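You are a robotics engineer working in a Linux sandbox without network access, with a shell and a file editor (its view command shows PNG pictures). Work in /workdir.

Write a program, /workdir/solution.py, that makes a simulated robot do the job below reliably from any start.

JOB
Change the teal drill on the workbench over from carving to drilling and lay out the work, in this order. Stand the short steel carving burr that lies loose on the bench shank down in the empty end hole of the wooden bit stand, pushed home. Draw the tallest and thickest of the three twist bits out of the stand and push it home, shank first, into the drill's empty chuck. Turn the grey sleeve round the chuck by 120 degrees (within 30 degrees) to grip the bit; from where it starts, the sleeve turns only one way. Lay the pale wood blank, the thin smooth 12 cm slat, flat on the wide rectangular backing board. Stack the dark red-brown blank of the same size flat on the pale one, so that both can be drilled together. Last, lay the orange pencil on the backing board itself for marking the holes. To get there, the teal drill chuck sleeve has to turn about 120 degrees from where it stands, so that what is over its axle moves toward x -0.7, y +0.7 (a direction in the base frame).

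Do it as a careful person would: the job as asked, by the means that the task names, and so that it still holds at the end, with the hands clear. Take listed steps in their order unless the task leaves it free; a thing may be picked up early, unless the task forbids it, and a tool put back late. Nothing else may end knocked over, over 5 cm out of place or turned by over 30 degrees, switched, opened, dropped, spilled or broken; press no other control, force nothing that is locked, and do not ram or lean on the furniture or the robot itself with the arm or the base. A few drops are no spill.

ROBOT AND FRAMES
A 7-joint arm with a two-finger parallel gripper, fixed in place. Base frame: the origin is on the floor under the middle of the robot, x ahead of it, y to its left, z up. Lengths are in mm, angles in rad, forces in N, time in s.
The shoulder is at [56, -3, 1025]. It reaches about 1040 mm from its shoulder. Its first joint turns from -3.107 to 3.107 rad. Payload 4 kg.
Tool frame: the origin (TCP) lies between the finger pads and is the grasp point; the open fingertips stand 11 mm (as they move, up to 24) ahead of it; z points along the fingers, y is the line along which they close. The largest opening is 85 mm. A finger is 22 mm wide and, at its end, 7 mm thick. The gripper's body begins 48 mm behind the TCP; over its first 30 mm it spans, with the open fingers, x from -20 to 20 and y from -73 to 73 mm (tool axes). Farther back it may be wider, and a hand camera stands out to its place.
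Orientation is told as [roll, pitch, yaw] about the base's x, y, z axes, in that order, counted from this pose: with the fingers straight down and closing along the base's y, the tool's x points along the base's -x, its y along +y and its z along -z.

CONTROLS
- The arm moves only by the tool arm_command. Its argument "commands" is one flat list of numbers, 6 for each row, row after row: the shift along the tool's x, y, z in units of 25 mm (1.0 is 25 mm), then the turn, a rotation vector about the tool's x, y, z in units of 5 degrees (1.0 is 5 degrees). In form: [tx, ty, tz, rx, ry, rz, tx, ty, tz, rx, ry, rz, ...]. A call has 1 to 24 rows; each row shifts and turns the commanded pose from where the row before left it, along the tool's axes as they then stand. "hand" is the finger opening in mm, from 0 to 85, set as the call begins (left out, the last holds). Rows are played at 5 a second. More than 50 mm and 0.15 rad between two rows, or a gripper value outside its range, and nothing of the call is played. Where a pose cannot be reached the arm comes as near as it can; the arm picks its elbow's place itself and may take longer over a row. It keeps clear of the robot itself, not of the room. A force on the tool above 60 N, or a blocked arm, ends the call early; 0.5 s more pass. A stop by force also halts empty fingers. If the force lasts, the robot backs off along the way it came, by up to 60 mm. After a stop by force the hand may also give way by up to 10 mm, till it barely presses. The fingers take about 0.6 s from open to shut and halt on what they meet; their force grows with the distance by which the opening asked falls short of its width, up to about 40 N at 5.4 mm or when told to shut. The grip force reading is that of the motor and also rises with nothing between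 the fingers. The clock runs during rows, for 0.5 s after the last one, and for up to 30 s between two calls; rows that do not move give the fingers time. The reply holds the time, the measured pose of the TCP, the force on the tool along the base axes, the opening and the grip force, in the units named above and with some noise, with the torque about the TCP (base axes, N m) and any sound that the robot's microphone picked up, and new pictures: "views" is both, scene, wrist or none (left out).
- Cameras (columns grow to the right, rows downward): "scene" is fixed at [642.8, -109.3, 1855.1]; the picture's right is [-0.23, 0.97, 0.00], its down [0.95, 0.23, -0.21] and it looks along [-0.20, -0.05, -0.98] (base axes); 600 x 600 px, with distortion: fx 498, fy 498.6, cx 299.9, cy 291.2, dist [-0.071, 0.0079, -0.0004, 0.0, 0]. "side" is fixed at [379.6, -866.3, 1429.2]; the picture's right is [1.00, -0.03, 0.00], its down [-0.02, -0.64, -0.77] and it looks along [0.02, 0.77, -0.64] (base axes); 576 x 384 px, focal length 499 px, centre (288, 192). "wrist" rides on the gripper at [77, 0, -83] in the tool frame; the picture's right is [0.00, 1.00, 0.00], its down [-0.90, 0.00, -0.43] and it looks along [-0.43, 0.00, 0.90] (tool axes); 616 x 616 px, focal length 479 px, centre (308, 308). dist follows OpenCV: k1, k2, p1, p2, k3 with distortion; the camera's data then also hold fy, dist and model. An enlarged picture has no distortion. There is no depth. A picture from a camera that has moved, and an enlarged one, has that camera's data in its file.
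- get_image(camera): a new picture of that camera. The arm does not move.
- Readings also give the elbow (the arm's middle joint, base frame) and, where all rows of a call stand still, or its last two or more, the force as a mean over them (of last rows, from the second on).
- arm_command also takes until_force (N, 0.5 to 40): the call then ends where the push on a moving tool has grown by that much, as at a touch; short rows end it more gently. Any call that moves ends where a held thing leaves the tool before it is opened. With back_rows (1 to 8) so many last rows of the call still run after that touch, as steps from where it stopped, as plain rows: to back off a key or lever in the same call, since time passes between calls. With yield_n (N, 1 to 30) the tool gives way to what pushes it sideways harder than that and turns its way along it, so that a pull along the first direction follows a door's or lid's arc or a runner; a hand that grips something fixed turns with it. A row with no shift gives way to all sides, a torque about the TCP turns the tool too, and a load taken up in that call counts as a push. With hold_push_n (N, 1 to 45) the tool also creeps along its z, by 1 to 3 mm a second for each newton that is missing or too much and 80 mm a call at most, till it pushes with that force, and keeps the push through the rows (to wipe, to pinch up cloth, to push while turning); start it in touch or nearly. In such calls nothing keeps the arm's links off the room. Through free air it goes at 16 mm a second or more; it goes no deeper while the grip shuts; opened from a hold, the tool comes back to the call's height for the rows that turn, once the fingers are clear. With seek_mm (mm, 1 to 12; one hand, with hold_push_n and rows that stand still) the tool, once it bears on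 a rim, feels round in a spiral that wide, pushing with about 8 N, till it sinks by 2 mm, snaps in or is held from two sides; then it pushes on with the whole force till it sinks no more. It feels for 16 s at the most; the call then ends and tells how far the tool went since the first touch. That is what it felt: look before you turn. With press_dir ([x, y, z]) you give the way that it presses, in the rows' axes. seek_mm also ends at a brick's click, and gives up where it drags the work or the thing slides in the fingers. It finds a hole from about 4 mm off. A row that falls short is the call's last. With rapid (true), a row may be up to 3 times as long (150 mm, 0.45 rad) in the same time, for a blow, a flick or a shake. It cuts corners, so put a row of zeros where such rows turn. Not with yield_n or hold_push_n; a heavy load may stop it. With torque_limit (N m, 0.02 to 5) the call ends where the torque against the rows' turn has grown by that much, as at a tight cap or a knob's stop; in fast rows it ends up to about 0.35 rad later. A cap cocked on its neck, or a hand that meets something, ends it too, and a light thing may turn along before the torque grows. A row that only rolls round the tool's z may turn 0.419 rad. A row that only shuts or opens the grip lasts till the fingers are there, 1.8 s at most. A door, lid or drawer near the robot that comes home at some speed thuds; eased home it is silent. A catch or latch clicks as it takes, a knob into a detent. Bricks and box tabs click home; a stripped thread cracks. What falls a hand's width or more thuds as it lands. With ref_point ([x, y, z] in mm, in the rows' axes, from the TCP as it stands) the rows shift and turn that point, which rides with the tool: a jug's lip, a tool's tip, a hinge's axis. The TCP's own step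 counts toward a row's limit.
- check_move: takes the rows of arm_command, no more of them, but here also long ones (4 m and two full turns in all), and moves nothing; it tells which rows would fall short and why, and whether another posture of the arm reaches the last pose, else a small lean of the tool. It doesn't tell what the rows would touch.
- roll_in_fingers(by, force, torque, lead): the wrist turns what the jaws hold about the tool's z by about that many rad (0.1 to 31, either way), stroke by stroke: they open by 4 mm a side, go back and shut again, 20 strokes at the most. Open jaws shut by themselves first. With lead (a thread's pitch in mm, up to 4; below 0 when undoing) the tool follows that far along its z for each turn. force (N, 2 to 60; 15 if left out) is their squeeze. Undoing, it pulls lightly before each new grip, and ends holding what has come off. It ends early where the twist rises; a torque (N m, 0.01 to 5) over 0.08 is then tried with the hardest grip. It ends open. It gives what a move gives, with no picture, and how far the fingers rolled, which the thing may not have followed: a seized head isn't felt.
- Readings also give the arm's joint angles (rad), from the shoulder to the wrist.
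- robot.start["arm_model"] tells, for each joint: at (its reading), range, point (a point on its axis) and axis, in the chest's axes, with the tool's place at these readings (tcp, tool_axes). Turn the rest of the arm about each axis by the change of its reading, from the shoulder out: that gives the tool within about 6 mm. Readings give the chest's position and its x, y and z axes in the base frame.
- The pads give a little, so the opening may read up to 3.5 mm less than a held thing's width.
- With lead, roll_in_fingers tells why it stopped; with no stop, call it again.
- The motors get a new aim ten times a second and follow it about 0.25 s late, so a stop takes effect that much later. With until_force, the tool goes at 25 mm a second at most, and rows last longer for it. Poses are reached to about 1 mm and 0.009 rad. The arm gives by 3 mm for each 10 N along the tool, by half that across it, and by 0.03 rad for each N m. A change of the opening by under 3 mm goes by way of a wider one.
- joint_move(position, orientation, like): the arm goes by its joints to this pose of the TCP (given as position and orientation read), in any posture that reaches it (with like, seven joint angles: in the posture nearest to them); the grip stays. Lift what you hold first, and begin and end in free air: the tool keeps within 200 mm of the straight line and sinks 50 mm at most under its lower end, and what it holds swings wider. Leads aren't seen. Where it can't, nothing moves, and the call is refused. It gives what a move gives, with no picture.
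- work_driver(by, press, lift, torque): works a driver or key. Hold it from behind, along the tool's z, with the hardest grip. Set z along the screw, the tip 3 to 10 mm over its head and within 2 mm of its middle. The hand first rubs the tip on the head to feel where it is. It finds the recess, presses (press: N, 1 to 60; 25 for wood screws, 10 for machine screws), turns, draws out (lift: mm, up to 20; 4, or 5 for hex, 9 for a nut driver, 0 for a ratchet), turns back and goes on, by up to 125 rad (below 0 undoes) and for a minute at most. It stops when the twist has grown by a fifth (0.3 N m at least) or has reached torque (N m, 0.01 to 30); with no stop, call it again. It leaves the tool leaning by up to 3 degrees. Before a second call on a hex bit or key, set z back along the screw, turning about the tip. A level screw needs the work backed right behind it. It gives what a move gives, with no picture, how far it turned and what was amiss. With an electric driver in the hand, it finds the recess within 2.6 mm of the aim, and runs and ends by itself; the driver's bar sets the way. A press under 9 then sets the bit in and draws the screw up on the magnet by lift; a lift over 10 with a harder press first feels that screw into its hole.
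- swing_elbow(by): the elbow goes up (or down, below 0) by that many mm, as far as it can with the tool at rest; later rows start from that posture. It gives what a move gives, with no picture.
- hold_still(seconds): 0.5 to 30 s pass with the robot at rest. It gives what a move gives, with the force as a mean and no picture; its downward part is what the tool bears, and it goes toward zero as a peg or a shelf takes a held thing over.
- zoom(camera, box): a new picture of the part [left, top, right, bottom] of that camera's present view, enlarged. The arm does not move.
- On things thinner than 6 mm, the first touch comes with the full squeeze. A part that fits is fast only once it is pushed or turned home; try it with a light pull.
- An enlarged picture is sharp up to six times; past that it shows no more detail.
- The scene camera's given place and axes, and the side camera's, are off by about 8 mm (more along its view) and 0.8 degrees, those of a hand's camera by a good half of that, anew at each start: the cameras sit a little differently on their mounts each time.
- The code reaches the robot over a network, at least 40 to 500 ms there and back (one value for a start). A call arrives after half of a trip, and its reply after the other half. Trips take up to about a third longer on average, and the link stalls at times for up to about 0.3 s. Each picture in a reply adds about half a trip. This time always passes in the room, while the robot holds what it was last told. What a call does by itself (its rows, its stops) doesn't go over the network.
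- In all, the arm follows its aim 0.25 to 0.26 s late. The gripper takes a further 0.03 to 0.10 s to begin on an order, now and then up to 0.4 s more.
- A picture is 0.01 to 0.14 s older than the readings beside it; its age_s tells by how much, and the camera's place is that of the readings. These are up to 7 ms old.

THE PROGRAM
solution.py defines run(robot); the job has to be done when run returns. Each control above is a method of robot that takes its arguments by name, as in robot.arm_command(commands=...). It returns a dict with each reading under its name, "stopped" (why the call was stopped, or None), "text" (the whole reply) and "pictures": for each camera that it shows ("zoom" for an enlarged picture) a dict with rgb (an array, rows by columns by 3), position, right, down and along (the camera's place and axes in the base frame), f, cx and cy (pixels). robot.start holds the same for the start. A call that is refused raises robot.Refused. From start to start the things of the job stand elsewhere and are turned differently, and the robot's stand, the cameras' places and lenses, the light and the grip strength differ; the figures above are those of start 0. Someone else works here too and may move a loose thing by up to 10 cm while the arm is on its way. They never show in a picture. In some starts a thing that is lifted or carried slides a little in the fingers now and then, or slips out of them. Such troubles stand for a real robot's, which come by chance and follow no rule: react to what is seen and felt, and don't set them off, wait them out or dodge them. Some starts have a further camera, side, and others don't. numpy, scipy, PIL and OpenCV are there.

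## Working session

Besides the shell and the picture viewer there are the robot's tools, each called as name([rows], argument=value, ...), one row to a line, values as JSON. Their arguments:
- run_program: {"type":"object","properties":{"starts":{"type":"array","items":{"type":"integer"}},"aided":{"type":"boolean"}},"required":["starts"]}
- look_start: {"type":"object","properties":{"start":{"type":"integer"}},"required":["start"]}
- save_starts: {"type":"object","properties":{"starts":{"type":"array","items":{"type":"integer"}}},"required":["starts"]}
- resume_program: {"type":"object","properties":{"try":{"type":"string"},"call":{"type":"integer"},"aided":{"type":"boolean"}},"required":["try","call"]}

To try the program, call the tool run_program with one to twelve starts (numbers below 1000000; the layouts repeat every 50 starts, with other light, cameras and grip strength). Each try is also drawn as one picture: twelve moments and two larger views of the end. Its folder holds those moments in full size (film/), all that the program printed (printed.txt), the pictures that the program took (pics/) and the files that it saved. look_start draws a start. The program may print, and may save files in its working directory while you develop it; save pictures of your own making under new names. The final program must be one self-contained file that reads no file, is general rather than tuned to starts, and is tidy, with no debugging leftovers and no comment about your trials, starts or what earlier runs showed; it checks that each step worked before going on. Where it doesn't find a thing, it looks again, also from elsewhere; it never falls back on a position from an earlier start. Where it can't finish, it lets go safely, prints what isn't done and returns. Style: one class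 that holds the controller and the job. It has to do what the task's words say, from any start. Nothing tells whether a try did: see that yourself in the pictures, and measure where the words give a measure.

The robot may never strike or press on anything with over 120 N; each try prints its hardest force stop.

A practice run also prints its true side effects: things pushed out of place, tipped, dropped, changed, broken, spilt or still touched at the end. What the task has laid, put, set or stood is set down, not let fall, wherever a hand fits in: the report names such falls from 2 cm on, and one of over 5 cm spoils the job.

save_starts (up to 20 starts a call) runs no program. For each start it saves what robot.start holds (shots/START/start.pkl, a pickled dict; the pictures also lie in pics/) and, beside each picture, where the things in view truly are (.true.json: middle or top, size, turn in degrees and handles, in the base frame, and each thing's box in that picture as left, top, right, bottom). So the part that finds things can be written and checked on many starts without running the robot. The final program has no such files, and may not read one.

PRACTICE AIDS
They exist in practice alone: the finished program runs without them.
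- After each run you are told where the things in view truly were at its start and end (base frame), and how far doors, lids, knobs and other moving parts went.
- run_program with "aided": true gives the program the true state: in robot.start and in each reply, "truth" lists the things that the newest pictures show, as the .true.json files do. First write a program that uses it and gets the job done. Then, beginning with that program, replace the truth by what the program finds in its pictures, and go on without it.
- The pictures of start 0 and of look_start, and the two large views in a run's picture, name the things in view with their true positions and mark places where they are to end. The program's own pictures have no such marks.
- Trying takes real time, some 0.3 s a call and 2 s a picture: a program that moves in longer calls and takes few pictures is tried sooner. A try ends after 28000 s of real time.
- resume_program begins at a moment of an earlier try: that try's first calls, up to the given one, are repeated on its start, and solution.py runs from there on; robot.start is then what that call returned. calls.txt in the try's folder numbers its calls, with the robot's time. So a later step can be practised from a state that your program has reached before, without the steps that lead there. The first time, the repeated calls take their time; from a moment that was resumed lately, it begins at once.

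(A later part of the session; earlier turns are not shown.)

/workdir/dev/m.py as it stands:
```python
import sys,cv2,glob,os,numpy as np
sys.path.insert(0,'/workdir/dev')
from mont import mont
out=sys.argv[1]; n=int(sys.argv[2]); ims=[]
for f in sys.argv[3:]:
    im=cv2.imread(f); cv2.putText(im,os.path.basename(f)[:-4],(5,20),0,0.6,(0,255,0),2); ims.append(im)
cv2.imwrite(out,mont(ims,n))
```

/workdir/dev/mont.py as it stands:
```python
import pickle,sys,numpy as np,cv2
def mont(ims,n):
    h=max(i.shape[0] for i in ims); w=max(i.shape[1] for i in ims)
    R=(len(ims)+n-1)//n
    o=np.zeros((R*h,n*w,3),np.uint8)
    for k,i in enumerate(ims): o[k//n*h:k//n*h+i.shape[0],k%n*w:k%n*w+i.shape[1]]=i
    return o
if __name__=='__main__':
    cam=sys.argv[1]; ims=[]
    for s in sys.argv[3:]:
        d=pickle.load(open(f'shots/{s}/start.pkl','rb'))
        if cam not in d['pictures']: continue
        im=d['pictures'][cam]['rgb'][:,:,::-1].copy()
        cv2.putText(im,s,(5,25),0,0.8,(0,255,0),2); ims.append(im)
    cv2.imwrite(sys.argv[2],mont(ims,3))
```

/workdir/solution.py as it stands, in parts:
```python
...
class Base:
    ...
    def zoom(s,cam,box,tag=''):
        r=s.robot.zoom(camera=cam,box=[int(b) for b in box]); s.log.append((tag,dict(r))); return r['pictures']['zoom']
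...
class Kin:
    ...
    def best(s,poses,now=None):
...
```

```bash
mkdir -p /workdir/src; cd /workdir/src; cat > 00_head.py <<'E'
"""Change a drill over from carving to drilling and lay out the work.

Lengths are in mm, angles in rad and forces in N, in the robot's base frame
unless a name says otherwise. A pose is a pair (position, rotation matrix).
"""
import cv2
import numpy as np
from scipy import ndimage
from scipy.optimize import least_squares
from scipy.spatial.transform import Rotation

X, Y, Z = np.eye(3)
DEG = np.pi / 180


def unit(v):
    v = np.asarray(v, float)
    return v / np.linalg.norm(v, axis=-1, keepdims=True)


def turn(rotvec):
    return Rotation.from_rotvec(rotvec).as_matrix()


def rotvec(matrix):
    return Rotation.from_matrix(matrix).as_rotvec()


def heading(angle):
    return np.array([np.cos(angle), np.sin(angle), 0.0])


def level(v):
    """The horizontal direction of v."""
    return unit(v * [1, 1, 0])


def frame(z, x):
    """The rotation with this z axis and an x axis as near to x as can be."""
    z = unit(z)
    x = unit(x - z * (x @ z))
    return np.column_stack([x, np.cross(z, x), z])


class DrillChangeover:
    """The arm's controller, what it sees, and the job."""

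E
cat > 10_motion.py <<'E'
    # The hand, in the tool frame.
    FINGERS_DOWN = np.diag([-1.0, 1.0, -1.0])
    HAND_BALLS = np.array([[0, 35, 5, 22], [0, -35, 5, 22], [0, 52, -55, 25], [0, -52, -55, 25],
                           [77, 0, -90, 35], [0, 0, -100, 42], [55, 0, -175, 45], [0, 0, -175, 48],
                           [0, 0, -245, 48], [0, 0, -310, 58]], float)
    TIP = 24.0              # fingertips ahead of the TCP when nearly shut
    PAD = 11.0              # half the width of a finger
    HEADROOM = 170.0        # of the hand over the bench while it travels
    SWIVELS = np.arange(-70, 71, 10) * DEG

    # ------------------------------------------------------------------ readings

    @property
    def p(self):
        return np.array(self.now["position"], float)

    @property
    def R(self):
        return Rotation.from_euler("xyz", self.now["orientation"]).as_matrix() @ self.FINGERS_DOWN

    @property
    def q(self):
        return np.array(self.now["joint angles"], float)

    @property
    def force(self):
        return np.array(self.now.get("mean force", self.now["contact_force"]), float)

    # ---------------------------------------------------------------- kinematics

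    def load_arm_model(self, start):
        model = start["arm_model"]
        axes, origin = np.array(start["chest axes"]).T, np.array(start["chest position"])
        self.joint_zero, self.joint_range = np.array(model["at"]), np.array(model["range"])
        self.joint_points = np.array(model["point"]) @ axes.T + origin
        self.joint_axes = unit(np.array(model["axis"]) @ axes.T)
        self.model_tool = axes @ model["tcp"] + origin, axes @ np.array(model["tool_axes"]).T
        (tcp,), (self.upright,), (joints,) = self.forward(np.zeros((1, 7)))
        self.shoulder = np.r_[joints[0, :2], joints[1, 2]]
        self.links = np.diff([joints[1, 2], joints[3, 2], joints[5, 2], tcp[2]])

    def forward(self, qs):
        """Tool positions, tool rotations and joint places for rows of joint angles."""
        R, t, joints = np.tile(np.eye(3), (len(qs), 1, 1)), np.zeros((len(qs), 3)), []
        for point, axis, angle in zip(self.joint_points, self.joint_axes, (qs - self.joint_zero).T):
            joints.append(R @ point + t)
            R = R @ turn(np.outer(angle, axis))
            t = joints[-1] - R @ point
        return R @ self.model_tool[0] + t, R @ self.model_tool[1], np.stack(joints, 1)

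    def postures(self, p, R):
        """Joint angles for each elbow swivel and wrist flip; None if out of reach."""
        upper, fore, hand = self.links
        wrist = p - R[:, 2] * hand - self.shoulder
        span, way = np.linalg.norm(wrist), unit(wrist)
        bend = (span ** 2 - upper ** 2 - fore ** 2) / (2 * upper * fore)
        if abs(bend) > 0.97:
            return None
        along = (upper + fore * bend) * upper / span
        up = unit(Z - way * way[2])
        side = np.outer(np.cos(self.SWIVELS), up) + np.outer(np.sin(self.SWIVELS), np.cross(way, up))
        z = (along * way + np.sqrt(upper ** 2 - along ** 2) * side) / upper
        x = unit((wrist - z * upper) / fore - z * bend)
        arm = np.stack([x, np.cross(z, x), z], -1)
        elbow = np.arccos(bend)
        rest = (arm @ turn(Y * elbow)).transpose(0, 2, 1) @ R @ self.upright.T

        def zyz(m, flip):
            return np.stack([np.arctan2(flip * m[:, 1, 2], flip * m[:, 0, 2]),
                             flip * np.arccos(np.clip(m[:, 2, 2], -1, 1)),
                             np.arctan2(flip * m[:, 2, 1], -flip * m[:, 2, 0])], -1)

        return np.vstack([np.c_[zyz(arm, 1) * [1, 1, -1], np.full(len(z), elbow),
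                                zyz(rest, flip) * [-1, 1, -1]] for flip in (1, -1)])

    def lowest(self, p, R):
        """Height of the lowest point of the hand and of what it carries."""
        balls = np.vstack([self.HAND_BALLS, self.load_balls])
        return p[..., 2] + (R[..., 2, :] @ balls[:, :3].T - balls[:, 3]).min(-1)

    def aloft(self, p, R):
        """The pose over this one in which the hand clears all that is on the bench."""
        p = p + Z * max(0.0, self.bench + self.HEADROOM - self.lowest(p, R))
        upper, fore, hand = self.links
        wrist = p - R[:, 2] * hand - self.shoulder
        flat = np.hypot(*wrist[:2])
        near, far = (np.sqrt(max((share * (upper + fore)) ** 2 - wrist[2] ** 2, 0)) for share in (0.48, 0.97))
        return p + level(wrist) * (np.clip(flat, near, far) - flat), R

    def rank(self, poses):
        """(cost, posture aloft) for ways to work through these poses, the easiest first."""
        options = [self.postures(*pose) for pose in [self.aloft(*poses[0]), *poses]]
        if any(option is None for option in options):
            return []
        qs = np.array(options)
        margin = np.minimum(qs - self.joint_range[:, 0], self.joint_range[:, 1] - qs).min((0, 2))
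        leap = np.abs(np.diff(qs, axis=0)).max((0, 2))
        cost = (20 * np.maximum(0, 0.35 - margin) + np.tile(self.SWIVELS ** 2, 2)
                + 4 * np.maximum(0, 0.5 - np.abs(qs[..., 5]).min(0)) + 3 * np.maximum(0, leap - 1)
                + 0.25 * np.abs(qs[0] - self.q).max(1))
        return [(cost[i], qs[0, i]) for i in np.argsort(cost) if margin[i] > 0.06 and leap[i] < 2.5]

    def easiest(self, plans):
        """Of (penalty, poses, ...) plans the one that suits the arm best."""
        costs = [plan[0] + min([cost for cost, _ in self.rank(plan[1])[:1]], default=np.inf) for plan in plans]
        if not np.isfinite(min(costs, default=np.inf)):
            raise RuntimeError("the arm cannot reach it")
        return plans[int(np.argmin(costs))][1:]

    # -------------------------------------------------------------------- motion

    def command(self, rows, **options):
        for first in range(0, len(rows), 24):
            chunk = np.ravel(rows[first:first + 24]).tolist()
            self.now = self.robot.arm_command(commands=chunk, **options)
            if self.now["stopped"]:
                break

    def move(self, p, R=None, step=35.0, rest=0, **options):
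        """A straight move of the commanded pose. Tells whether it ran to its end."""
        p0, R0 = self.aim
        R = R0 if R is None else R
        shift, spin = p - p0, rotvec(R0.T @ R)
        count = max(1, int(np.ceil(max(np.linalg.norm(shift) / step, np.linalg.norm(spin) / 0.12))))
        rows = [np.r_[shift @ R0 @ turn(spin * i / count) / 25, spin / (5 * DEG)] / count for i in range(count)]
        self.command(rows + [np.zeros(6)] * rest, **options)
        if not self.now["stopped"]:
            self.aim = p, R
        elif "until_force" in options and np.linalg.norm(shift) > 0:
            self.aim = p0 + unit(shift) * ((self.p - p0) @ unit(shift)), R
        else:
            self.aim = self.p, self.R
        return not self.now["stopped"]

    def shift(self, by, **options):
        return self.move(self.aim[0] + by, **options)

    def settle(self, p, R=None, within=0.6):
        """Go to a pose and trim the command till the measured pose is there."""
        R = self.aim[1] if R is None else R
        self.move(p, R, step=20, rest=1)
        for _ in range(5):
            miss = p - self.p
            if np.linalg.norm(miss) < within or np.linalg.norm(self.aim[0] - p) > 5:
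                break
            self.move(self.aim[0] + 0.7 * miss, turn(0.5 * rotvec(R @ self.R.T)) @ self.aim[1], rest=1)

    def feel(self, by, force, step=0.8):
        """Creep on till something is touched. Tells whether it was."""
        return not self.shift(by, step=step, until_force=force)

    def grip(self, opening):
        """Set the fingers' opening and return the width that they reach."""
        self.shift(np.zeros(3), rest=3, hand=float(opening))
        return self.now["width"]

    def rise(self):
        p, R = self.aloft(*self.aim)
        if np.linalg.norm(p - self.aim[0]) > 5:
            self.move(p, R)

    def joint_path(self, goal):
        """Postures that lead to the goal with the hand high, or None."""
        start = self.q
        for lift in (0.0, 0.2, 0.4, 0.6, 0.8):
            share = np.linspace(0, 1, 41)[:, None]
            path = start + share * (goal - start)
            arch = lift * np.sin(np.pi * share[:, 0]) ** 0.7
            path[:, 1] -= arch * 0.6
            path[:, 3] = np.maximum(path[:, 3] - arch * 0.4, 0.2)
            p, R, _ = self.forward(path)
            low = self.lowest(p, R)
            if low.min() > min(self.bench + self.HEADROOM, low[0], low[-1]) - 25:
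                return path
        return None

    def follow(self, path, p, R):
        """Go along a joint path to the pose at its end, in legs that are nearly straight."""
        places, turns, _ = self.forward(path)
        first, last = 0, len(path) - 1
        while first < last:
            for end in range(last, first, -1):
                share = np.linspace(0, 1, end - first + 1)[:, None]
                direct = self.forward(path[first] + share * (path[end] - path[first]))[0]
                chord = places[first] + share * (places[end] - places[first])
                if (np.abs(direct - places[first:end + 1]).max() < 20
                        and np.linalg.norm(direct - chord, axis=1).max() < 130
                        and direct[:, 2].min() > chord[:, 2].min() - 25):
                    break
            pose = (p, R) if end == last else (places[end], turns[end])
            angles = Rotation.from_matrix(pose[1] @ self.FINGERS_DOWN).as_euler("xyz")
            self.now = self.robot.joint_move(position=pose[0].tolist(), orientation=angles.tolist(),
                                             like=path[end].tolist())
            if self.now["stopped"]:
                self.aim = self.p, self.R
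                return False
            self.aim, first = pose, end
        return True

    def travel(self, poses):
        """Cross the bench aloft to over the first pose, in a posture that suits them all."""
        self.rise()
        for _, goal in self.rank(poses)[:12]:
            path = self.joint_path(goal)
            try:
                if path is not None and self.follow(path, *self.aloft(*poses[0])):
                    return
            except self.robot.Refused:
                continue
        raise RuntimeError("the arm finds no way there")

    def approach(self, poses):
        self.travel(poses)
        self.move(*poses[0], step=25, rest=1)

E
cat > ../dev/devbase.py <<'E'

import pickle
np.set_printoptions(precision=2,suppress=True,linewidth=200)
KEYS=('time_s','position','orientation','contact_force','wrist_torque','width','gripper_force','joint angles','elbow','chest position','chest axes')
class Spy:
    def __init__(s,robot): s.robot=robot; s.start=robot.start; s.Refused=robot.Refused; s.log=[('start',{},robot.start)]
    def __getattr__(s,name):
        def f(**k):
            try: r=getattr(s.robot,name)(**k)
            except s.Refused as e:
                print('REFUSED',name,e); raise
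            s.log.append((name,k,r))
            if 'position' in r:
                extra=[l[:150] for l in r['text'].split('\n') if l.split(':')[0] not in KEYS and not l.startswith(('joints allow','stopped in row','mean '))]
                o={a:(np.round(b,2).tolist() if a=='press_dir' else b) for a,b in k.items() if a not in('commands','position','orientation','like')}
                print(f" #{len(s.log)-1} {r['time_s']} {name[:5]} {o or ''} {r['position']} F{r.get('mean force',r['contact_force'])} T{r['wrist_torque']} w{r['width']}/{r['gripper_force']}", (r['stopped'] or '')[:40], extra or '', r['joint angles'] if name=='joint_move' else '')
            return r
        return f
    def truth(s,*names):
        T={t['name']:t for t in s.log[-1][2].get('truth',[])}
        for n in names: print('    truth',n,{a:b for a,b in T.get(n,{}).items() if a in ('centre','tilt','yaw','now','foot_top_z')})
    def save(s):
        out=[]
        for n,k,r in s.log:
            r=dict(r); r['pictures']={c:{a:b for a,b in p.items() if a!='rgb'} for c,p in r.get('pictures',{}).items()}
            out.append((n,k,r))
        pickle.dump(out,open('log.pkl','wb'))
E
cat > ../dev/e3.py <<'E'
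def run(robot):
    robot=Spy(robot)
    s=DrillChangeover(); s.robot=robot; s.now=robot.start; s.load_arm_model(robot.start); s.aim=s.p,s.R; s.bench=800.; s.load_balls=np.zeros((0,4))
    try: job(s,robot)
    finally: robot.save()
def job(s,robot):
    T={t['name']:t for t in robot.start['truth']}
    P=lambda n: np.array(T[n].get('centre',T[n].get('top')))
    u=-unit(T['teal drill chuck sleeve']['axis']); v=np.cross(Z,u)
    b=P('carving burr'); h=P('fourth stand hole')
    d=-v*np.cos(np.radians(2))-u*np.sin(np.radians(2)); a=np.radians(15)
    R=frame(d*np.sin(a)-Z*np.cos(a),-d)
    tip=b-26*d
    corner=tip+12*d; corner[2]=800.3
    p=corner-R@[11,0,24]
    s.approach([(p+Z*40,R),(p,R)]); s.grip(20)
    s.settle(p+Z*4)
    s.feel(-Z*7,2.5)
    s.grip(0)
    end=s.R.T@(b+26*d-s.p); ax=s.R.T@d; print('end',end,ax)
    s.shift(Z*100,step=15,views='both'); robot.truth('carving burr')
    robot.zoom(camera='wrist',box=[208,280,408,480])
    plans=[]
    for az in range(90,181,15):
        e=u*np.cos(az*DEG)+v*np.sin(az*DEG)
        R=frame(-e*np.cos(a)-Z*np.sin(a),Z); plans.append((0,[(h+Z*z-R@end,R) for z in (40,0)],az))
    poses,az=s.easiest(plans); print(az)
    s.approach(poses); p0,R=poses[1]
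    s.shift(Z*0,views='both'); robot.truth('carving burr')
    robot.zoom(camera='wrist',box=[208,280,408,480])
    s.settle(p0+Z*29)
    for z in range(27,7,-2):
        s.shift(-Z*2,rest=2)
        if abs(s.force[2])>8: break
    robot.get_image(camera='scene'); robot.truth('carving burr')
    s.grip(16); robot.get_image(camera='wrist'); robot.truth('carving burr')
    s.shift(Z*2,rest=2,views='both'); robot.truth('carving burr')
    s.grip(0)
    for z in range(5):
        s.shift(-Z*1,rest=3)
    for z in range(10):
        s.shift(Z*1,rest=3)
    s.shift(Z*0,views='both'); robot.truth('carving burr','wooden bit stand')
E
cd ..; cat src/00_head.py src/10_motion.py dev/devbase.py dev/e3.py > solution.py
```

```text
(no output)
```

run_program(starts=[2], aided=true)

```text
start 2: the program ran to its end; ended at 72 s after 47 calls; force stops 0; side effects: burr is still touched; picture: runs/006_start2/film.png
truly, at the start (base frame, mm): carving burr middle [40.0, -404.0, 803.0], turned 28.0 degrees; fourth stand hole top [138.0, -480.0, 808.0], turned -90.0 degrees; thick drill bit middle [166.0, -480.0, 857.0], turned 180.0 degrees; teal drill chuck mouth top [4.0, -604.0, 835.0], turned 89.0 degrees; teal drill chuck sleeve middle [-9.0, -604.0, 835.0], turned to 0.0 degrees (shut 0.0, open 240.0); pale wood blank middle [444.0, -308.0, 809.0], turned -166.0 degrees; backing board top [450.0, -610.0, 822.0], turned -90.0 degrees; dark wood blank middle [646.0, -410.0, 809.0], turned 168.0 degrees; orange pencil middle [755.0, -494.0, 803.0], turned 14.0 degrees; thin drill bit middle [222.0, -480.0, 847.0], turned 180.0 degrees; medium drill bit middle [194.0, -480.0, 852.0], turned 180.0 degrees; wooden bit stand middle [180.0, -480.0, 817.0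], turned 180.0 degrees
truly, at the end (base frame, mm): carving burr middle [138.0, -481.0, 834.0], turned -107.0 degrees; fourth stand hole top [138.0, -480.0, 808.0], turned -90.0 degrees; thick drill bit middle [166.0, -480.0, 857.0], turned -180.0 degrees; teal drill chuck mouth top [4.0, -604.0, 835.0], turned 89.0 degrees; teal drill chuck sleeve middle [-9.0, -604.0, 835.0], turned to 0.0 degrees (shut 0.0, open 240.0); pale wood blank middle [444.0, -308.0, 809.0], turned -166.0 degrees; backing board top [450.0, -610.0, 822.0], turned -90.0 degrees; dark wood blank middle [646.0, -410.0, 809.0], turned 168.0 degrees; orange pencil middle [755.0, -494.0, 803.0], turned 14.0 degrees; medium drill bit middle [194.0, -480.0, 852.0], turned -180.0 degrees; wooden bit stand middle [180.0, -480.0, 817.0], turned -180.0 degrees; thin drill bit middle [222.0, -480.0, 847.0], turned -180.0 degrees; teal drill chuck middle [1.0, -604.0, 835.0], turned to 0.0 degrees (shut 0.0, open 360.0); wood paring middle [210.0, -720.0, 802.0], turned -60.0 degrees; teal drill middle [-147.0, -680.0, 827.0], turned 0.0 degrees; teal drill direction switch middle [-180.0, -646.0, 827.0], slid to -0.0 (shut 0.0, open 6.0)
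truly, parts that move: teal drill chuck sleeve turns from 0 (shut) to 240 (open) degrees: 0 at the start, 0 to 0 on the way, 0 at the end; teal drill chuck turns from 0 (shut) to 360 (open) degrees: 0 at the start, 0 to 0 on the way, 0 at the end; teal drill direction switch slides from 0 (shut) to 6 (open) mm: -0 at the start, -0 to -0 on the way, -0 at the end; middle bench drawer slides from 0 (shut) to 360 (open) mm: 0 at the start, 0 to 0 on the way, 0 at the end; teal drill trigger slides from 0 (shut) to 9 (open) mm: -0 at the start, -0 to -0 on the way, -0 at the end; teal drill lock button slides from 0 (shut) to 4 (open) mm: -0 at the start, -0 to -0 on the way, -0 at the end
 870.1] F[-1.2, -0.08, 9.67] T[-0.12, -0.2, -0.03] w6.3/39.3   
    truth carving burr {'centre': [137.0, -481.0, 860.0], 'yaw': -36.0, 'tilt': 4, 'foot_top_z': [834.0, 886.0]}
 #28 46.6 arm_c {'hand': 16.0} [116.9, -469.0, 870.2] F[0.23, 0.16, 0.42] T[0.01, 0.01, -0.01] w16.0/0.2   
    truth carving burr {'centre': [139.0, -481.0, 834.0], 'yaw': -114.0, 'tilt': 0, 'foot_top_z': [808.0, 860.0]}
 #30 48.0 arm_c {'views': 'both'} [117.9, -469.1, 867.1] F[0.18, -0.03, -0.09] T[0.0, -0.02, -0.02] w16.0/0.1   
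    truth carving burr {'centre': [139.0, -481.0, 834.0], 'yaw': -114.0, 'tilt': 0, 'foot_top_z': [808.0, 860.0]}
 #31 49.8 arm_c {'hand': 0.0} [117.9, -469.1, 867.1] F[0.03, -0.07, 0.03] T[0.01, 0.01, -0.03] w0.0/32.9   
 #32 51.2 arm_c  [117.9, -469.1, 867.1] F[-0.05, 0.32, -0.22] T[0.02, 0.03, -0.02] w0.0/32.9   
 #33 52.6 arm_c  [117.9, -469.2, 865.8] F[-0.18, 0.03, 0.1] T[-0.03, 0.01, -0.05] w0.0/32.7   
 #34 54.0 arm_c  [117.9, -469.2, 864.8] F[-0.2, 0.45, -0.13] T[0.01, -0.02, 0.02] w0.0/32.8   
 #35 55.4 arm_c  [118.0, -469.1, 863.6] F[-0.3, 0.13, -0.53] T[0.02, 0.0, -0.02] w0.0/33.3   
 #36 56.9 arm_c  [117.7, -469.3, 862.8] F[-0.18, 0.11, -0.07] T[0.02, -0.01, 0.0] w0.0/33.2   
 #37 58.3 arm_c  [116.7, -469.1, 863.9] F[-0.09, -0.06, 0.0] T[0.01, 0.0, 0.01] w0.0/33.0   
 #38 59.7 arm_c  [117.2, -467.8, 864.8] F[0.18, 0.27, 0.32] T[-0.03, 0.01, 0.0] w0.0/32.7   
 #39 61.1 arm_c  [118.1, -468.2, 865.8] F[-0.05, -0.15, -0.25] T[0.03, -0.01, 0.02] w0.0/32.9   
 #40 62.5 arm_c  [118.0, -468.7, 867.3] F[0.22, -0.28, 0.01] T[-0.01, 0.01, 0.01] w0.0/32.8   
 #41 63.9 arm_c  [116.8, -468.4, 868.1] F[0.04, -0.07, 0.08] T[-0.02, -0.02, -0.01] w0.0/32.9   
 #42 65.3 arm_c  [116.8, -468.4, 868.1] F[-0.01, 0.08, 0.36] T[0.01, 0.0, 0.03] w0.0/33.2   
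 #43 66.7 arm_c  [116.8, -468.6, 870.5] F[0.3, 0.19, 0.32] T[-0.01, 0.02, 0.01] w0.0/32.4   
 #44 68.1 arm_c  [116.8, -468.6, 870.4] F[0.28, 0.1, -0.01] T[-0.01, 0.01, -0.01] w0.0/33.1   
 #45 69.6 arm_c  [116.8, -468.5, 871.3] F[0.05, -0.12, -0.03] T[-0.03, -0.04, 0.0] w0.0/32.8   
 #46 71.0 arm_c  [118.0, -468.8, 872.4] F[-0.32, -0.26, 0.08] T[0.0, 0.01, -0.03] w0.0/32.4   
 #47 71.8 arm_c {'views': 'both'} [117.8, -469.2, 872.8] F[-0.09, -0.14, 0.12] T[0.02, 0.03, 0.03] w0.0/33.2   
    truth carving burr {'centre': [138.0, -481.0, 834.0], 'yaw': -107.0, 'tilt': 1, 'foot_top_z': [808.0, 860.0]}
    truth wooden bit stand {'centre': [180.0, -480.0, 817.0], 'yaw': -180.0, 'tilt': 0, 'foot_top_z': [800.0, 834.0]}
```

```bash
cd /workdir; cut -c1-220 runs/006_start2/printed.txt | head -30; ls runs/006_start2/pics/*.png
```

```text
 #1 4.1 joint  [40.6, -394.8, 996.7] F[0.2, 0.1, 0.0] T[0.0, -0.01, 0.0] w85.2/0.1   [-0.391, 0.358, 1.607, 1.998, -0.553, 0.969, -2.515]
 #2 6.1 arm_c  [40.0, -395.5, 866.2] F[0.1, -0.4, 0.5] T[0.01, -0.01, 0.02] w85.2/0.0   
 #3 8.0 arm_c {'hand': 20.0} [40.1, -395.4, 866.2] F[0.13, 0.06, -0.07] T[-0.01, 0.03, 0.0] w20.2/0.0   
 #4 9.2 arm_c  [38.1, -395.8, 829.4] F[0.3, 0.1, 0.4] T[0.0, -0.01, 0.03] w20.2/0.0   
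 #5 10.2 arm_c  [40.7, -394.6, 830.3] F[-0.6, 0.6, -0.2] T[-0.02, -0.02, 0.0] w20.2/0.1   
 #6 12.5 arm_c {'until_force': 2.5} [41.3, -393.7, 826.3] F[-0.4, 0.7, -0.5] T[0.03, 0.03, -0.02] w20.2/0.1 stopped in row 8: the force on the tool   
 #7 14.1 arm_c {'hand': 0.0} [41.3, -393.6, 826.4] F[0.21, 0.11, 0.38] T[0.01, 0.01, -0.01] w6.3/38.9   
end [-29.2   -1.    31.98] [-0.97 -0.    0.26]
 #8 16.1 arm_c {'views': 'both'} [40.8, -394.5, 926.4] F[0.6, 0.1, 0.0] T[0.03, 0.01, 0.0] w6.3/39.3   
    truth carving burr {'centre': [41.0, -405.0, 903.0], 'yaw': 2.0, 'tilt': 90, 'foot_top_z': [900.0, 907.0]}
150
 #10 17.6 arm_c  [42.0, -392.8, 996.6] F[0.2, -0.2, 0.4] T[0.02, 0.02, -0.01] w6.3/39.6   
 #11 24.9 joint  [-164.0, -604.1, 1071.6] F[0.0, -0.4, 0.2] T[0.02, -0.02, 0.03] w6.3/39.0   [-1.316, 0.379, 0.738, 1.97, 0.578, -0.243, -1.351]
 #12 29.2 joint  [91.0, -512.7, 985.9] F[0.2, -0.5, 0.1] T[0.02, -0.01, 0.0] w6.3/38.9   [-2.035, 0.597, 0.096, 2.065, 1.595, -1.239, -0.527]
 #13 30.4 joint  [117.5, -468.5, 993.9] F[0.0, 0.3, 0.1] T[0.05, -0.01, 0.03] w6.3/38.4   [-2.124, 0.641, 0.017, 2.089, 1.71, -1.36, -0.419]
 #14 32.2 arm_c  [117.3, -468.5, 884.0] F[0.6, 0.3, -0.5] T[0.01, 0.02, 0.01] w6.3/38.9   
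 #15 33.0 arm_c {'views': 'both'} [117.4, -468.5, 884.2] F[-0.02, 0.07, -0.26] T[0.0, 0.0, -0.02] w6.3/38.4   
    truth carving burr {'centre': [138.0, -480.0, 874.0], 'yaw': -37.0, 'tilt': 3, 'foot_top_z': [848.0, 900.0]}
 #17 34.3 arm_c  [117.3, -468.5, 874.0] F[-0.6, 0.8, 0.2] T[0.01, 0.02, 0.02] w6.3/38.5   
 #18 35.3 arm_c  [116.8, -469.5, 873.0] F[0.2, -0.3, -0.5] T[0.0, 0.0, -0.01] w6.3/39.6   
 #19 36.4 arm_c  [117.2, -468.7, 874.0] F[-0.6, -1.0, 0.3] T[0.02, 0.01, 0.04] w6.3/38.9   
 #20 37.4 arm_c  [116.8, -469.5, 872.6] F[-0.7, -0.5, -0.5] T[0.01, 0.01, -0.03] w6.3/39.7   
 #21 38.4 arm_c  [117.9, -469.9, 873.9] F[0.3, 0.8, -0.8] T[0.0, -0.02, 0.04] w6.3/38.9   
 #22 39.4 arm_c  [116.7, -469.4, 872.9] F[-0.1, 0.3, -0.5] T[-0.01, 0.0, 0.04] w6.3/39.2   
 #23 40.6 arm_c  [116.6, -469.3, 871.8] F[0.16, -0.03, 0.25] T[-0.01, -0.01, 0.0] w6.3/39.1   
 #24 41.8 arm_c  [116.7, -469.4, 870.5] F[-0.15, 0.42, 2.37] T[0.02, -0.09, -0.02] w6.3/39.2   
 #25 43.0 arm_c  [116.7, -469.4, 870.3] F[-0.96, 0.72, 6.12] T[-0.06, -0.1, 0.0] w6.3/38.8   
 #26 44.2 arm_c  [116.9, -469.1, 870.1] F[-1.2, -0.08, 9.67] T[-0.12, -0.2, -0.03] w6.3/39.3   
    truth carving burr {'centre': [137.0, -481.0, 860.0], 'yaw': -36.0, 'tilt': 4, 'foot_top_z': [834.0, 886.0]}
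 #28 46.6 arm_c {'hand': 16.0} [116.9, -469.0, 870.2] F[0.23, 0.16, 0.42] T[0.01, 0.01, -0.01] w16.0/0.2   
runs/006_start2/pics/000_scene.png
runs/006_start2/pics/000_side.png
runs/006_start2/pics/000_wrist.png
runs/006_start2/pics/010_scene.png
runs/006_start2/pics/010_wrist.png
runs/006_start2/pics/011_zoom.png
runs/006_start2/pics/019_scene.png
runs/006_start2/pics/019_wrist.png
runs/006_start2/pics/020_zoom.png
runs/006_start2/pics/033_scene.png
runs/006_start2/pics/035_wrist.png
runs/006_start2/pics/036_scene.png
runs/006_start2/pics/036_wrist.png
runs/006_start2/pics/057_scene.png
runs/006_start2/pics/057_wrist.png
```

```bash
cd /workdir/runs/006_start2/pics; python3 /workdir/dev/m.py /tmp/v/a.png 3 010_wrist.png 011_zoom.png 019_wrist.png 020_zoom.png 035_wrist.png 019_scene.png
```

```text
(no output)
```

View /tmp/v/a.png

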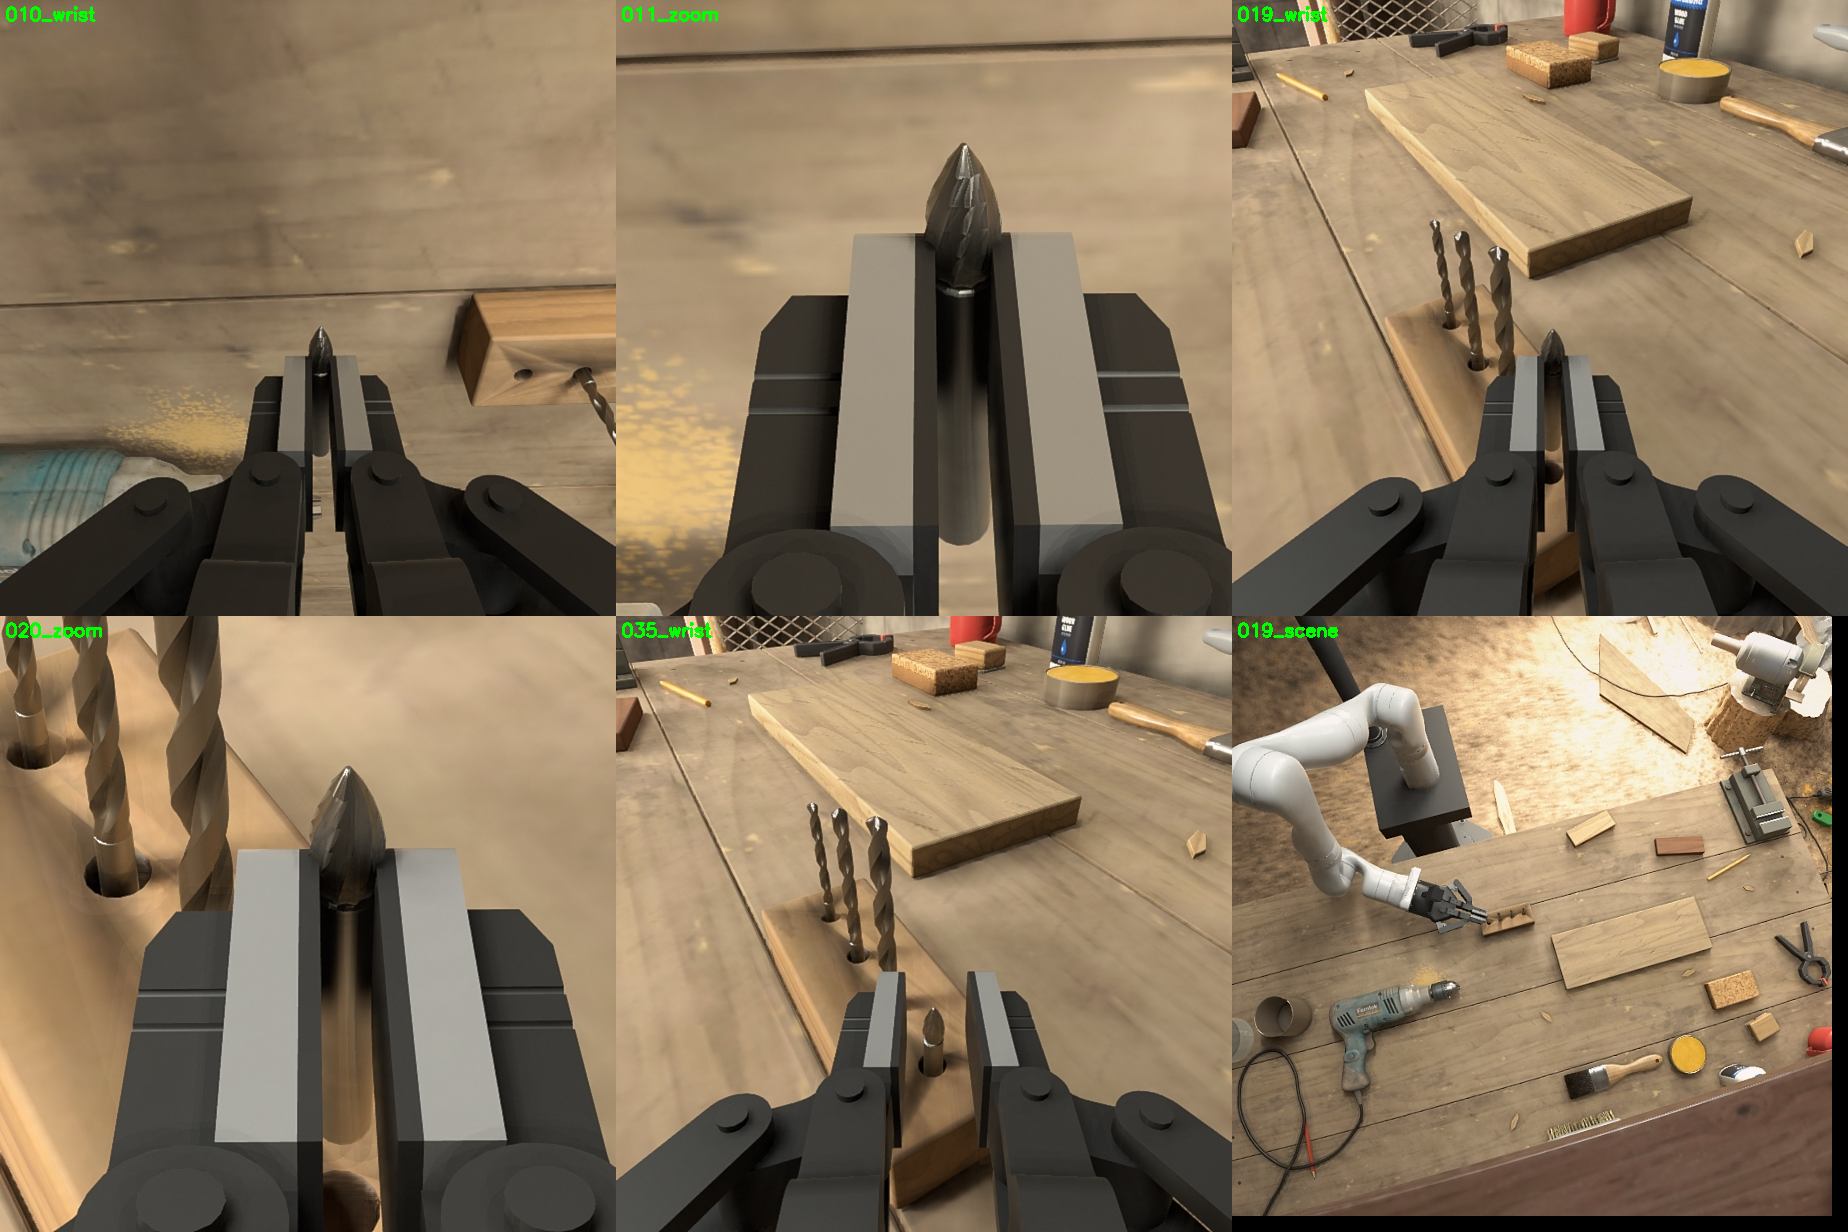

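```bash
cd /workdir; cat > dev/e4.py <<'E'
def run(robot):
    robot=Spy(robot)
    s=DrillChangeover(); s.robot=robot; s.now=robot.start; s.load_arm_model(robot.start); s.aim=s.p,s.R; s.bench=800.; s.load_balls=np.zeros((0,4))
    try: job(s,robot)
    finally: robot.save()
def job(s,robot):
    T={t['name']:t for t in robot.start['truth']}
    P=lambda n: np.array(T[n].get('centre',T[n].get('top')))
    u=-unit(T['teal drill chuck sleeve']['axis']); v=np.cross(Z,u)
    b=P('carving burr'); h=P('fourth stand hole'); c=P('teal drill chuck mouth')
    d=-v*np.cos(np.radians(2))-u*np.sin(np.radians(2)); a=np.radians(15)
    R=frame(d*np.sin(a)-Z*np.cos(a),-d)
    tip=b-26*d
    corner=tip+17*d; corner[2]=800.3
    p=corner-R@[11,0,24]
    s.approach([(p+Z*40,R),(p,R)]); s.grip(20)
    s.settle(p+Z*4)
    s.feel(-Z*7,2.5)
    s.grip(0)
    end=s.R.T@(b+26*d-s.p); ax=s.R.T@d; print('end',end,ax)
    s.shift(Z*100,step=15,views='wrist'); robot.truth('carving burr')
    robot.zoom(camera='wrist',box=[228,300,388,460])
    plans=[]
    for az in range(90,181,15):
        e=u*np.cos(az*DEG)+v*np.sin(az*DEG)
        R=frame(-e*np.cos(a)-Z*np.sin(a),Z); plans.append((0,[(h+Z*z-R@end,R) for z in (40,0)],az))
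    poses,az=s.easiest(plans); print(az)
    s.approach(poses); p0,R=poses[1]
    s.shift(Z*0,views='wrist'); robot.truth('carving burr')
    robot.zoom(camera='wrist',box=[228,300,388,460])
    s.settle(p0+Z*29)
    s.feel(-Z*15,3)
    robot.get_image(camera='wrist'); robot.truth('carving burr')
    s.grip(16); robot.get_image(camera='wrist'); robot.truth('carving burr')
    s.shift(Z*2+level(R[:,2])*4,rest=2)
    s.grip(0)
    for z in range(4):
        s.shift(-Z*1,rest=3)
    for z in range(9):
        s.shift(Z*1,rest=3)
    s.shift(Z*0,views='wrist'); robot.truth('carving burr','wooden bit stand')
    s.feel(-Z*12,12)
    s.grip(20)
    s.shift(-level(R[:,2])*25+Z*10)
    # bit
    a=50*DEG
    g=h+u*28+Z*(98-14)
    plans=[]
    for az in range(90,181,15):
        e=u*np.cos(az*DEG)+v*np.sin(az*DEG)
        R=frame(-e*np.cos(a)-Z*np.sin(a),-Z); p=g-R@[0,0,12]; plans.append((0,[(p-R[:,2]*50,R),(p,R),(p+Z*50,R)],az))
    poses,az=s.easiest(plans); print(az)
    s.approach(poses); p,R=poses[1]
    s.shift(Z*0,views='wrist')
    s.settle(p)
    s.shift(Z*0,views='wrist')
    s.grip(0)
    end=s.R.T@(h+u*28-s.p); ax=s.R.T@-Z; print('end',end,ax)
    for z in range(6):
        s.shift(Z*1,rest=3)
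    s.shift(Z*40,step=4,views='wrist'); robot.truth('thick drill bit','wooden bit stand')
    s.load_balls=np.array([[*end,5]])
    R=frame(-u*np.sin(a)-Z*np.cos(a),-u)
    p0=c-R@end
    poses=[(p0+u*50+Z*40,R),(p0+u*50,R),(p0,R)]
    s.approach(poses); s.move(*poses[1],views='both'); robot.truth('thick drill bit')
    robot.zoom(camera='wrist',box=[208,80,408,280])
    s.settle(p0+u*40)
    s.feel(-u*19,3); 
    s.shift(Z*0,views='wrist'); robot.truth('thick drill bit')
    for z in range(20):
        s.shift(-u*1.5,rest=3)
        if s.force@u>14: break
    s.shift(Z*0,views='wrist'); robot.truth('thick drill bit','teal drill')
    for z in range(8):
        s.shift(u*1,rest=3)
    s.shift(Z*0,views='wrist'); robot.truth('thick drill bit','teal drill')
E
cat src/00_head.py src/10_motion.py dev/devbase.py dev/e4.py > solution.py
```

```text
(no output)
```

run_program(starts=[2], aided=true)

```text
start 2: the program ran to its end; ended at 180 s after 114 calls; force stops 0; side effects: bit is still touched; picture: runs/007_start2/film.png
truly, at the start (base frame, mm): carving burr middle [40.0, -404.0, 803.0], turned 28.0 degrees; fourth stand hole top [138.0, -480.0, 808.0], turned -90.0 degrees; thick drill bit middle [166.0, -480.0, 857.0], turned 180.0 degrees; teal drill chuck mouth top [4.0, -604.0, 835.0], turned 89.0 degrees; teal drill chuck sleeve middle [-9.0, -604.0, 835.0], turned to 0.0 degrees (shut 0.0, open 240.0); pale wood blank middle [444.0, -308.0, 809.0], turned -166.0 degrees; backing board top [450.0, -610.0, 822.0], turned -90.0 degrees; dark wood blank middle [646.0, -410.0, 809.0], turned 168.0 degrees; orange pencil middle [755.0, -494.0, 803.0], turned 14.0 degrees; thin drill bit middle [222.0, -480.0, 847.0], turned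 180.0 degrees; medium drill bit middle [194.0, -480.0, 852.0], turned 180.0 degrees; wooden bit stand middle [180.0, -480.0, 817.0], turned 180.0 degrees
truly, at the end (base frame, mm): carving burr middle [136.0, -479.0, 834.0], turned -19.0 degrees; fourth stand hole top [138.0, -480.0, 808.0], turned -90.0 degrees; thick drill bit middle [62.0, -604.0, 838.0], turned -95.0 degrees; teal drill chuck mouth top [4.0, -604.0, 835.0], turned 89.0 degrees; teal drill chuck sleeve middle [-9.0, -604.0, 835.0], turned to 0.0 degrees (shut 0.0, open 240.0); pale wood blank middle [444.0, -308.0, 809.0], turned -166.0 degrees; backing board top [450.0, -610.0, 822.0], turned -90.0 degrees; dark wood blank middle [646.0, -410.0, 809.0], turned 168.0 degrees; orange pencil middle [755.0, -494.0, 803.0], turned 14.0 degrees; teal drill chuck middle [1.0, -604.0, 835.0], turned to 0.0 degrees (shut 0.0, open 360.0); wooden bit stand middle [180.0, -480.0, 817.0], turned 180.0 degrees; medium drill bit middle [194.0, -480.0, 852.0], turned 180.0 degrees; wood paring middle [210.0, -720.0, 802.0], turned -60.0 degrees; thin drill bit middle [222.0, -480.0, 847.0], turned 180.0 degrees; teal drill middle [-147.0, -680.0, 827.0], turned 0.0 degrees; teal drill direction switch middle [-180.0, -646.0, 827.0], slid to -0.0 (shut 0.0, open 6.0)
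truly, parts that move: teal drill chuck sleeve turns from 0 (shut) to 240 (open) degrees: 0 at the start, 0 to 0 on the way, 0 at the end; teal drill chuck turns from 0 (shut) to 360 (open) degrees: 0 at the start, 0 to 0 on the way, 0 at the end; teal drill direction switch slides from 0 (shut) to 6 (open) mm: -0 at the start, -0 to -0 on the way, -0 at the end; middle bench drawer slides from 0 (shut) to 360 (open) mm: 0 at the start, 0 to 0 on the way, 0 at the end; teal drill trigger slides from 0 (shut) to 9 (open) mm: -0 at the start, -0 to -0 on the way, -0 at the end; teal drill lock button slides from 0 (shut) to 4 (open) mm: -0 at the start, -0 to -0 on the way, -0 at the end
/38.8   
 #89 153.0 arm_c  [112.2, -603.9, 843.6] F[0.17, 0.17, 0.32] T[0.0, 0.03, 0.01] w6.1/38.5   
 #90 154.4 arm_c  [110.4, -604.5, 843.6] F[0.34, 0.4, 0.24] T[0.01, 0.05, -0.03] w6.1/38.6   
 #91 155.8 arm_c  [109.6, -604.1, 843.7] F[-0.12, 0.2, 0.17] T[0.0, 0.0, 0.0] w6.1/39.4   
 #92 157.2 arm_c  [107.1, -603.7, 843.5] F[0.19, -0.02, -0.09] T[-0.04, 0.01, -0.02] w6.1/38.8   
 #93 158.7 arm_c  [106.2, -603.9, 843.7] F[0.18, 0.22, 0.63] T[-0.02, 0.05, -0.01] w6.1/38.6   
 #94 160.1 arm_c  [105.2, -604.0, 843.7] F[0.23, 0.34, 0.2] T[0.0, -0.01, 0.02] w6.1/38.5   
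 #95 161.5 arm_c  [103.0, -604.2, 843.6] F[-0.36, -0.21, 0.17] T[-0.01, 0.04, -0.06] w6.1/39.3   
 #96 162.9 arm_c  [101.4, -604.5, 843.8] F[0.27, 0.41, 0.14] T[0.02, 0.01, -0.01] w6.1/39.1   
 #97 164.3 arm_c  [100.6, -604.1, 843.6] F[0.0, 0.36, 0.07] T[-0.05, 0.0, -0.01] w6.1/38.6   
 #98 165.7 arm_c  [98.9, -604.6, 844.0] F[0.36, 0.22, 0.37] T[0.0, 0.05, -0.03] w6.1/38.5   
 #99 167.1 arm_c  [97.4, -604.2, 843.5] F[-0.07, 0.31, 0.35] T[0.02, 0.0, -0.01] w6.1/38.6   
 #100 167.9 arm_c {'views': 'wrist'} [97.4, -604.2, 843.5] F[0.07, 0.12, 0.07] T[0.0, -0.01, -0.03] w6.1/38.9   
    truth thick drill bit {'centre': [54.0, -604.0, 837.0], 'yaw': -95.0, 'tilt': 87, 'foot_top_z': [830.0, 843.0]}
    truth teal drill {'centre': [-147.0, -680.0, 827.0], 'yaw': 0.0, 'tilt': 6, 'foot_top_z': [779.0, 874.0]}
 #101 169.4 arm_c  [97.3, -604.2, 843.5] F[0.22, 0.11, -0.09] T[-0.01, 0.06, -0.03] w6.1/38.6   
 #102 170.8 arm_c  [98.5, -604.1, 843.6] F[0.29, 0.04, 0.07] T[-0.03, 0.01, -0.02] w6.1/39.1   
 #103 172.2 arm_c  [99.5, -603.7, 843.7] F[-0.16, -0.19, -0.32] T[-0.01, -0.01, -0.02] w6.1/39.1   
 #104 173.7 arm_c  [100.8, -604.0, 843.6] F[0.22, 0.0, 0.29] T[0.03, 0.04, -0.02] w6.1/38.4   
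 #105 175.1 arm_c  [101.5, -604.0, 843.6] F[0.03, -0.15, 0.09] T[-0.01, 0.02, 0.0] w6.1/39.2   
 #106 176.5 arm_c  [102.7, -604.3, 843.5] F[0.0, -0.05, 0.48] T[0.0, 0.05, 0.01] w6.1/39.3   
 #107 177.9 arm_c  [103.8, -604.3, 843.6] F[-0.17, 0.04, 0.15] T[0.04, 0.04, -0.03] w6.1/38.4   
 #108 179.3 arm_c  [105.0, -603.6, 844.6] F[0.01, 0.21, 0.13] T[-0.01, 0.01, 0.02] w6.1/39.1   
 #109 180.1 arm_c {'views': 'wrist'} [105.0, -603.6, 844.6] F[-0.05, 0.33, -0.36] T[-0.01, 0.0, -0.01] w6.1/38.7   
    truth thick drill bit {'centre': [62.0, -604.0, 838.0], 'yaw': -95.0, 'tilt': 87, 'foot_top_z': [831.0, 844.0]}
    truth teal drill {'centre': [-147.0, -680.0, 827.0], 'yaw': 0.0, 'tilt': 6, 'foot_top_z': [779.0, 874.0]}
```

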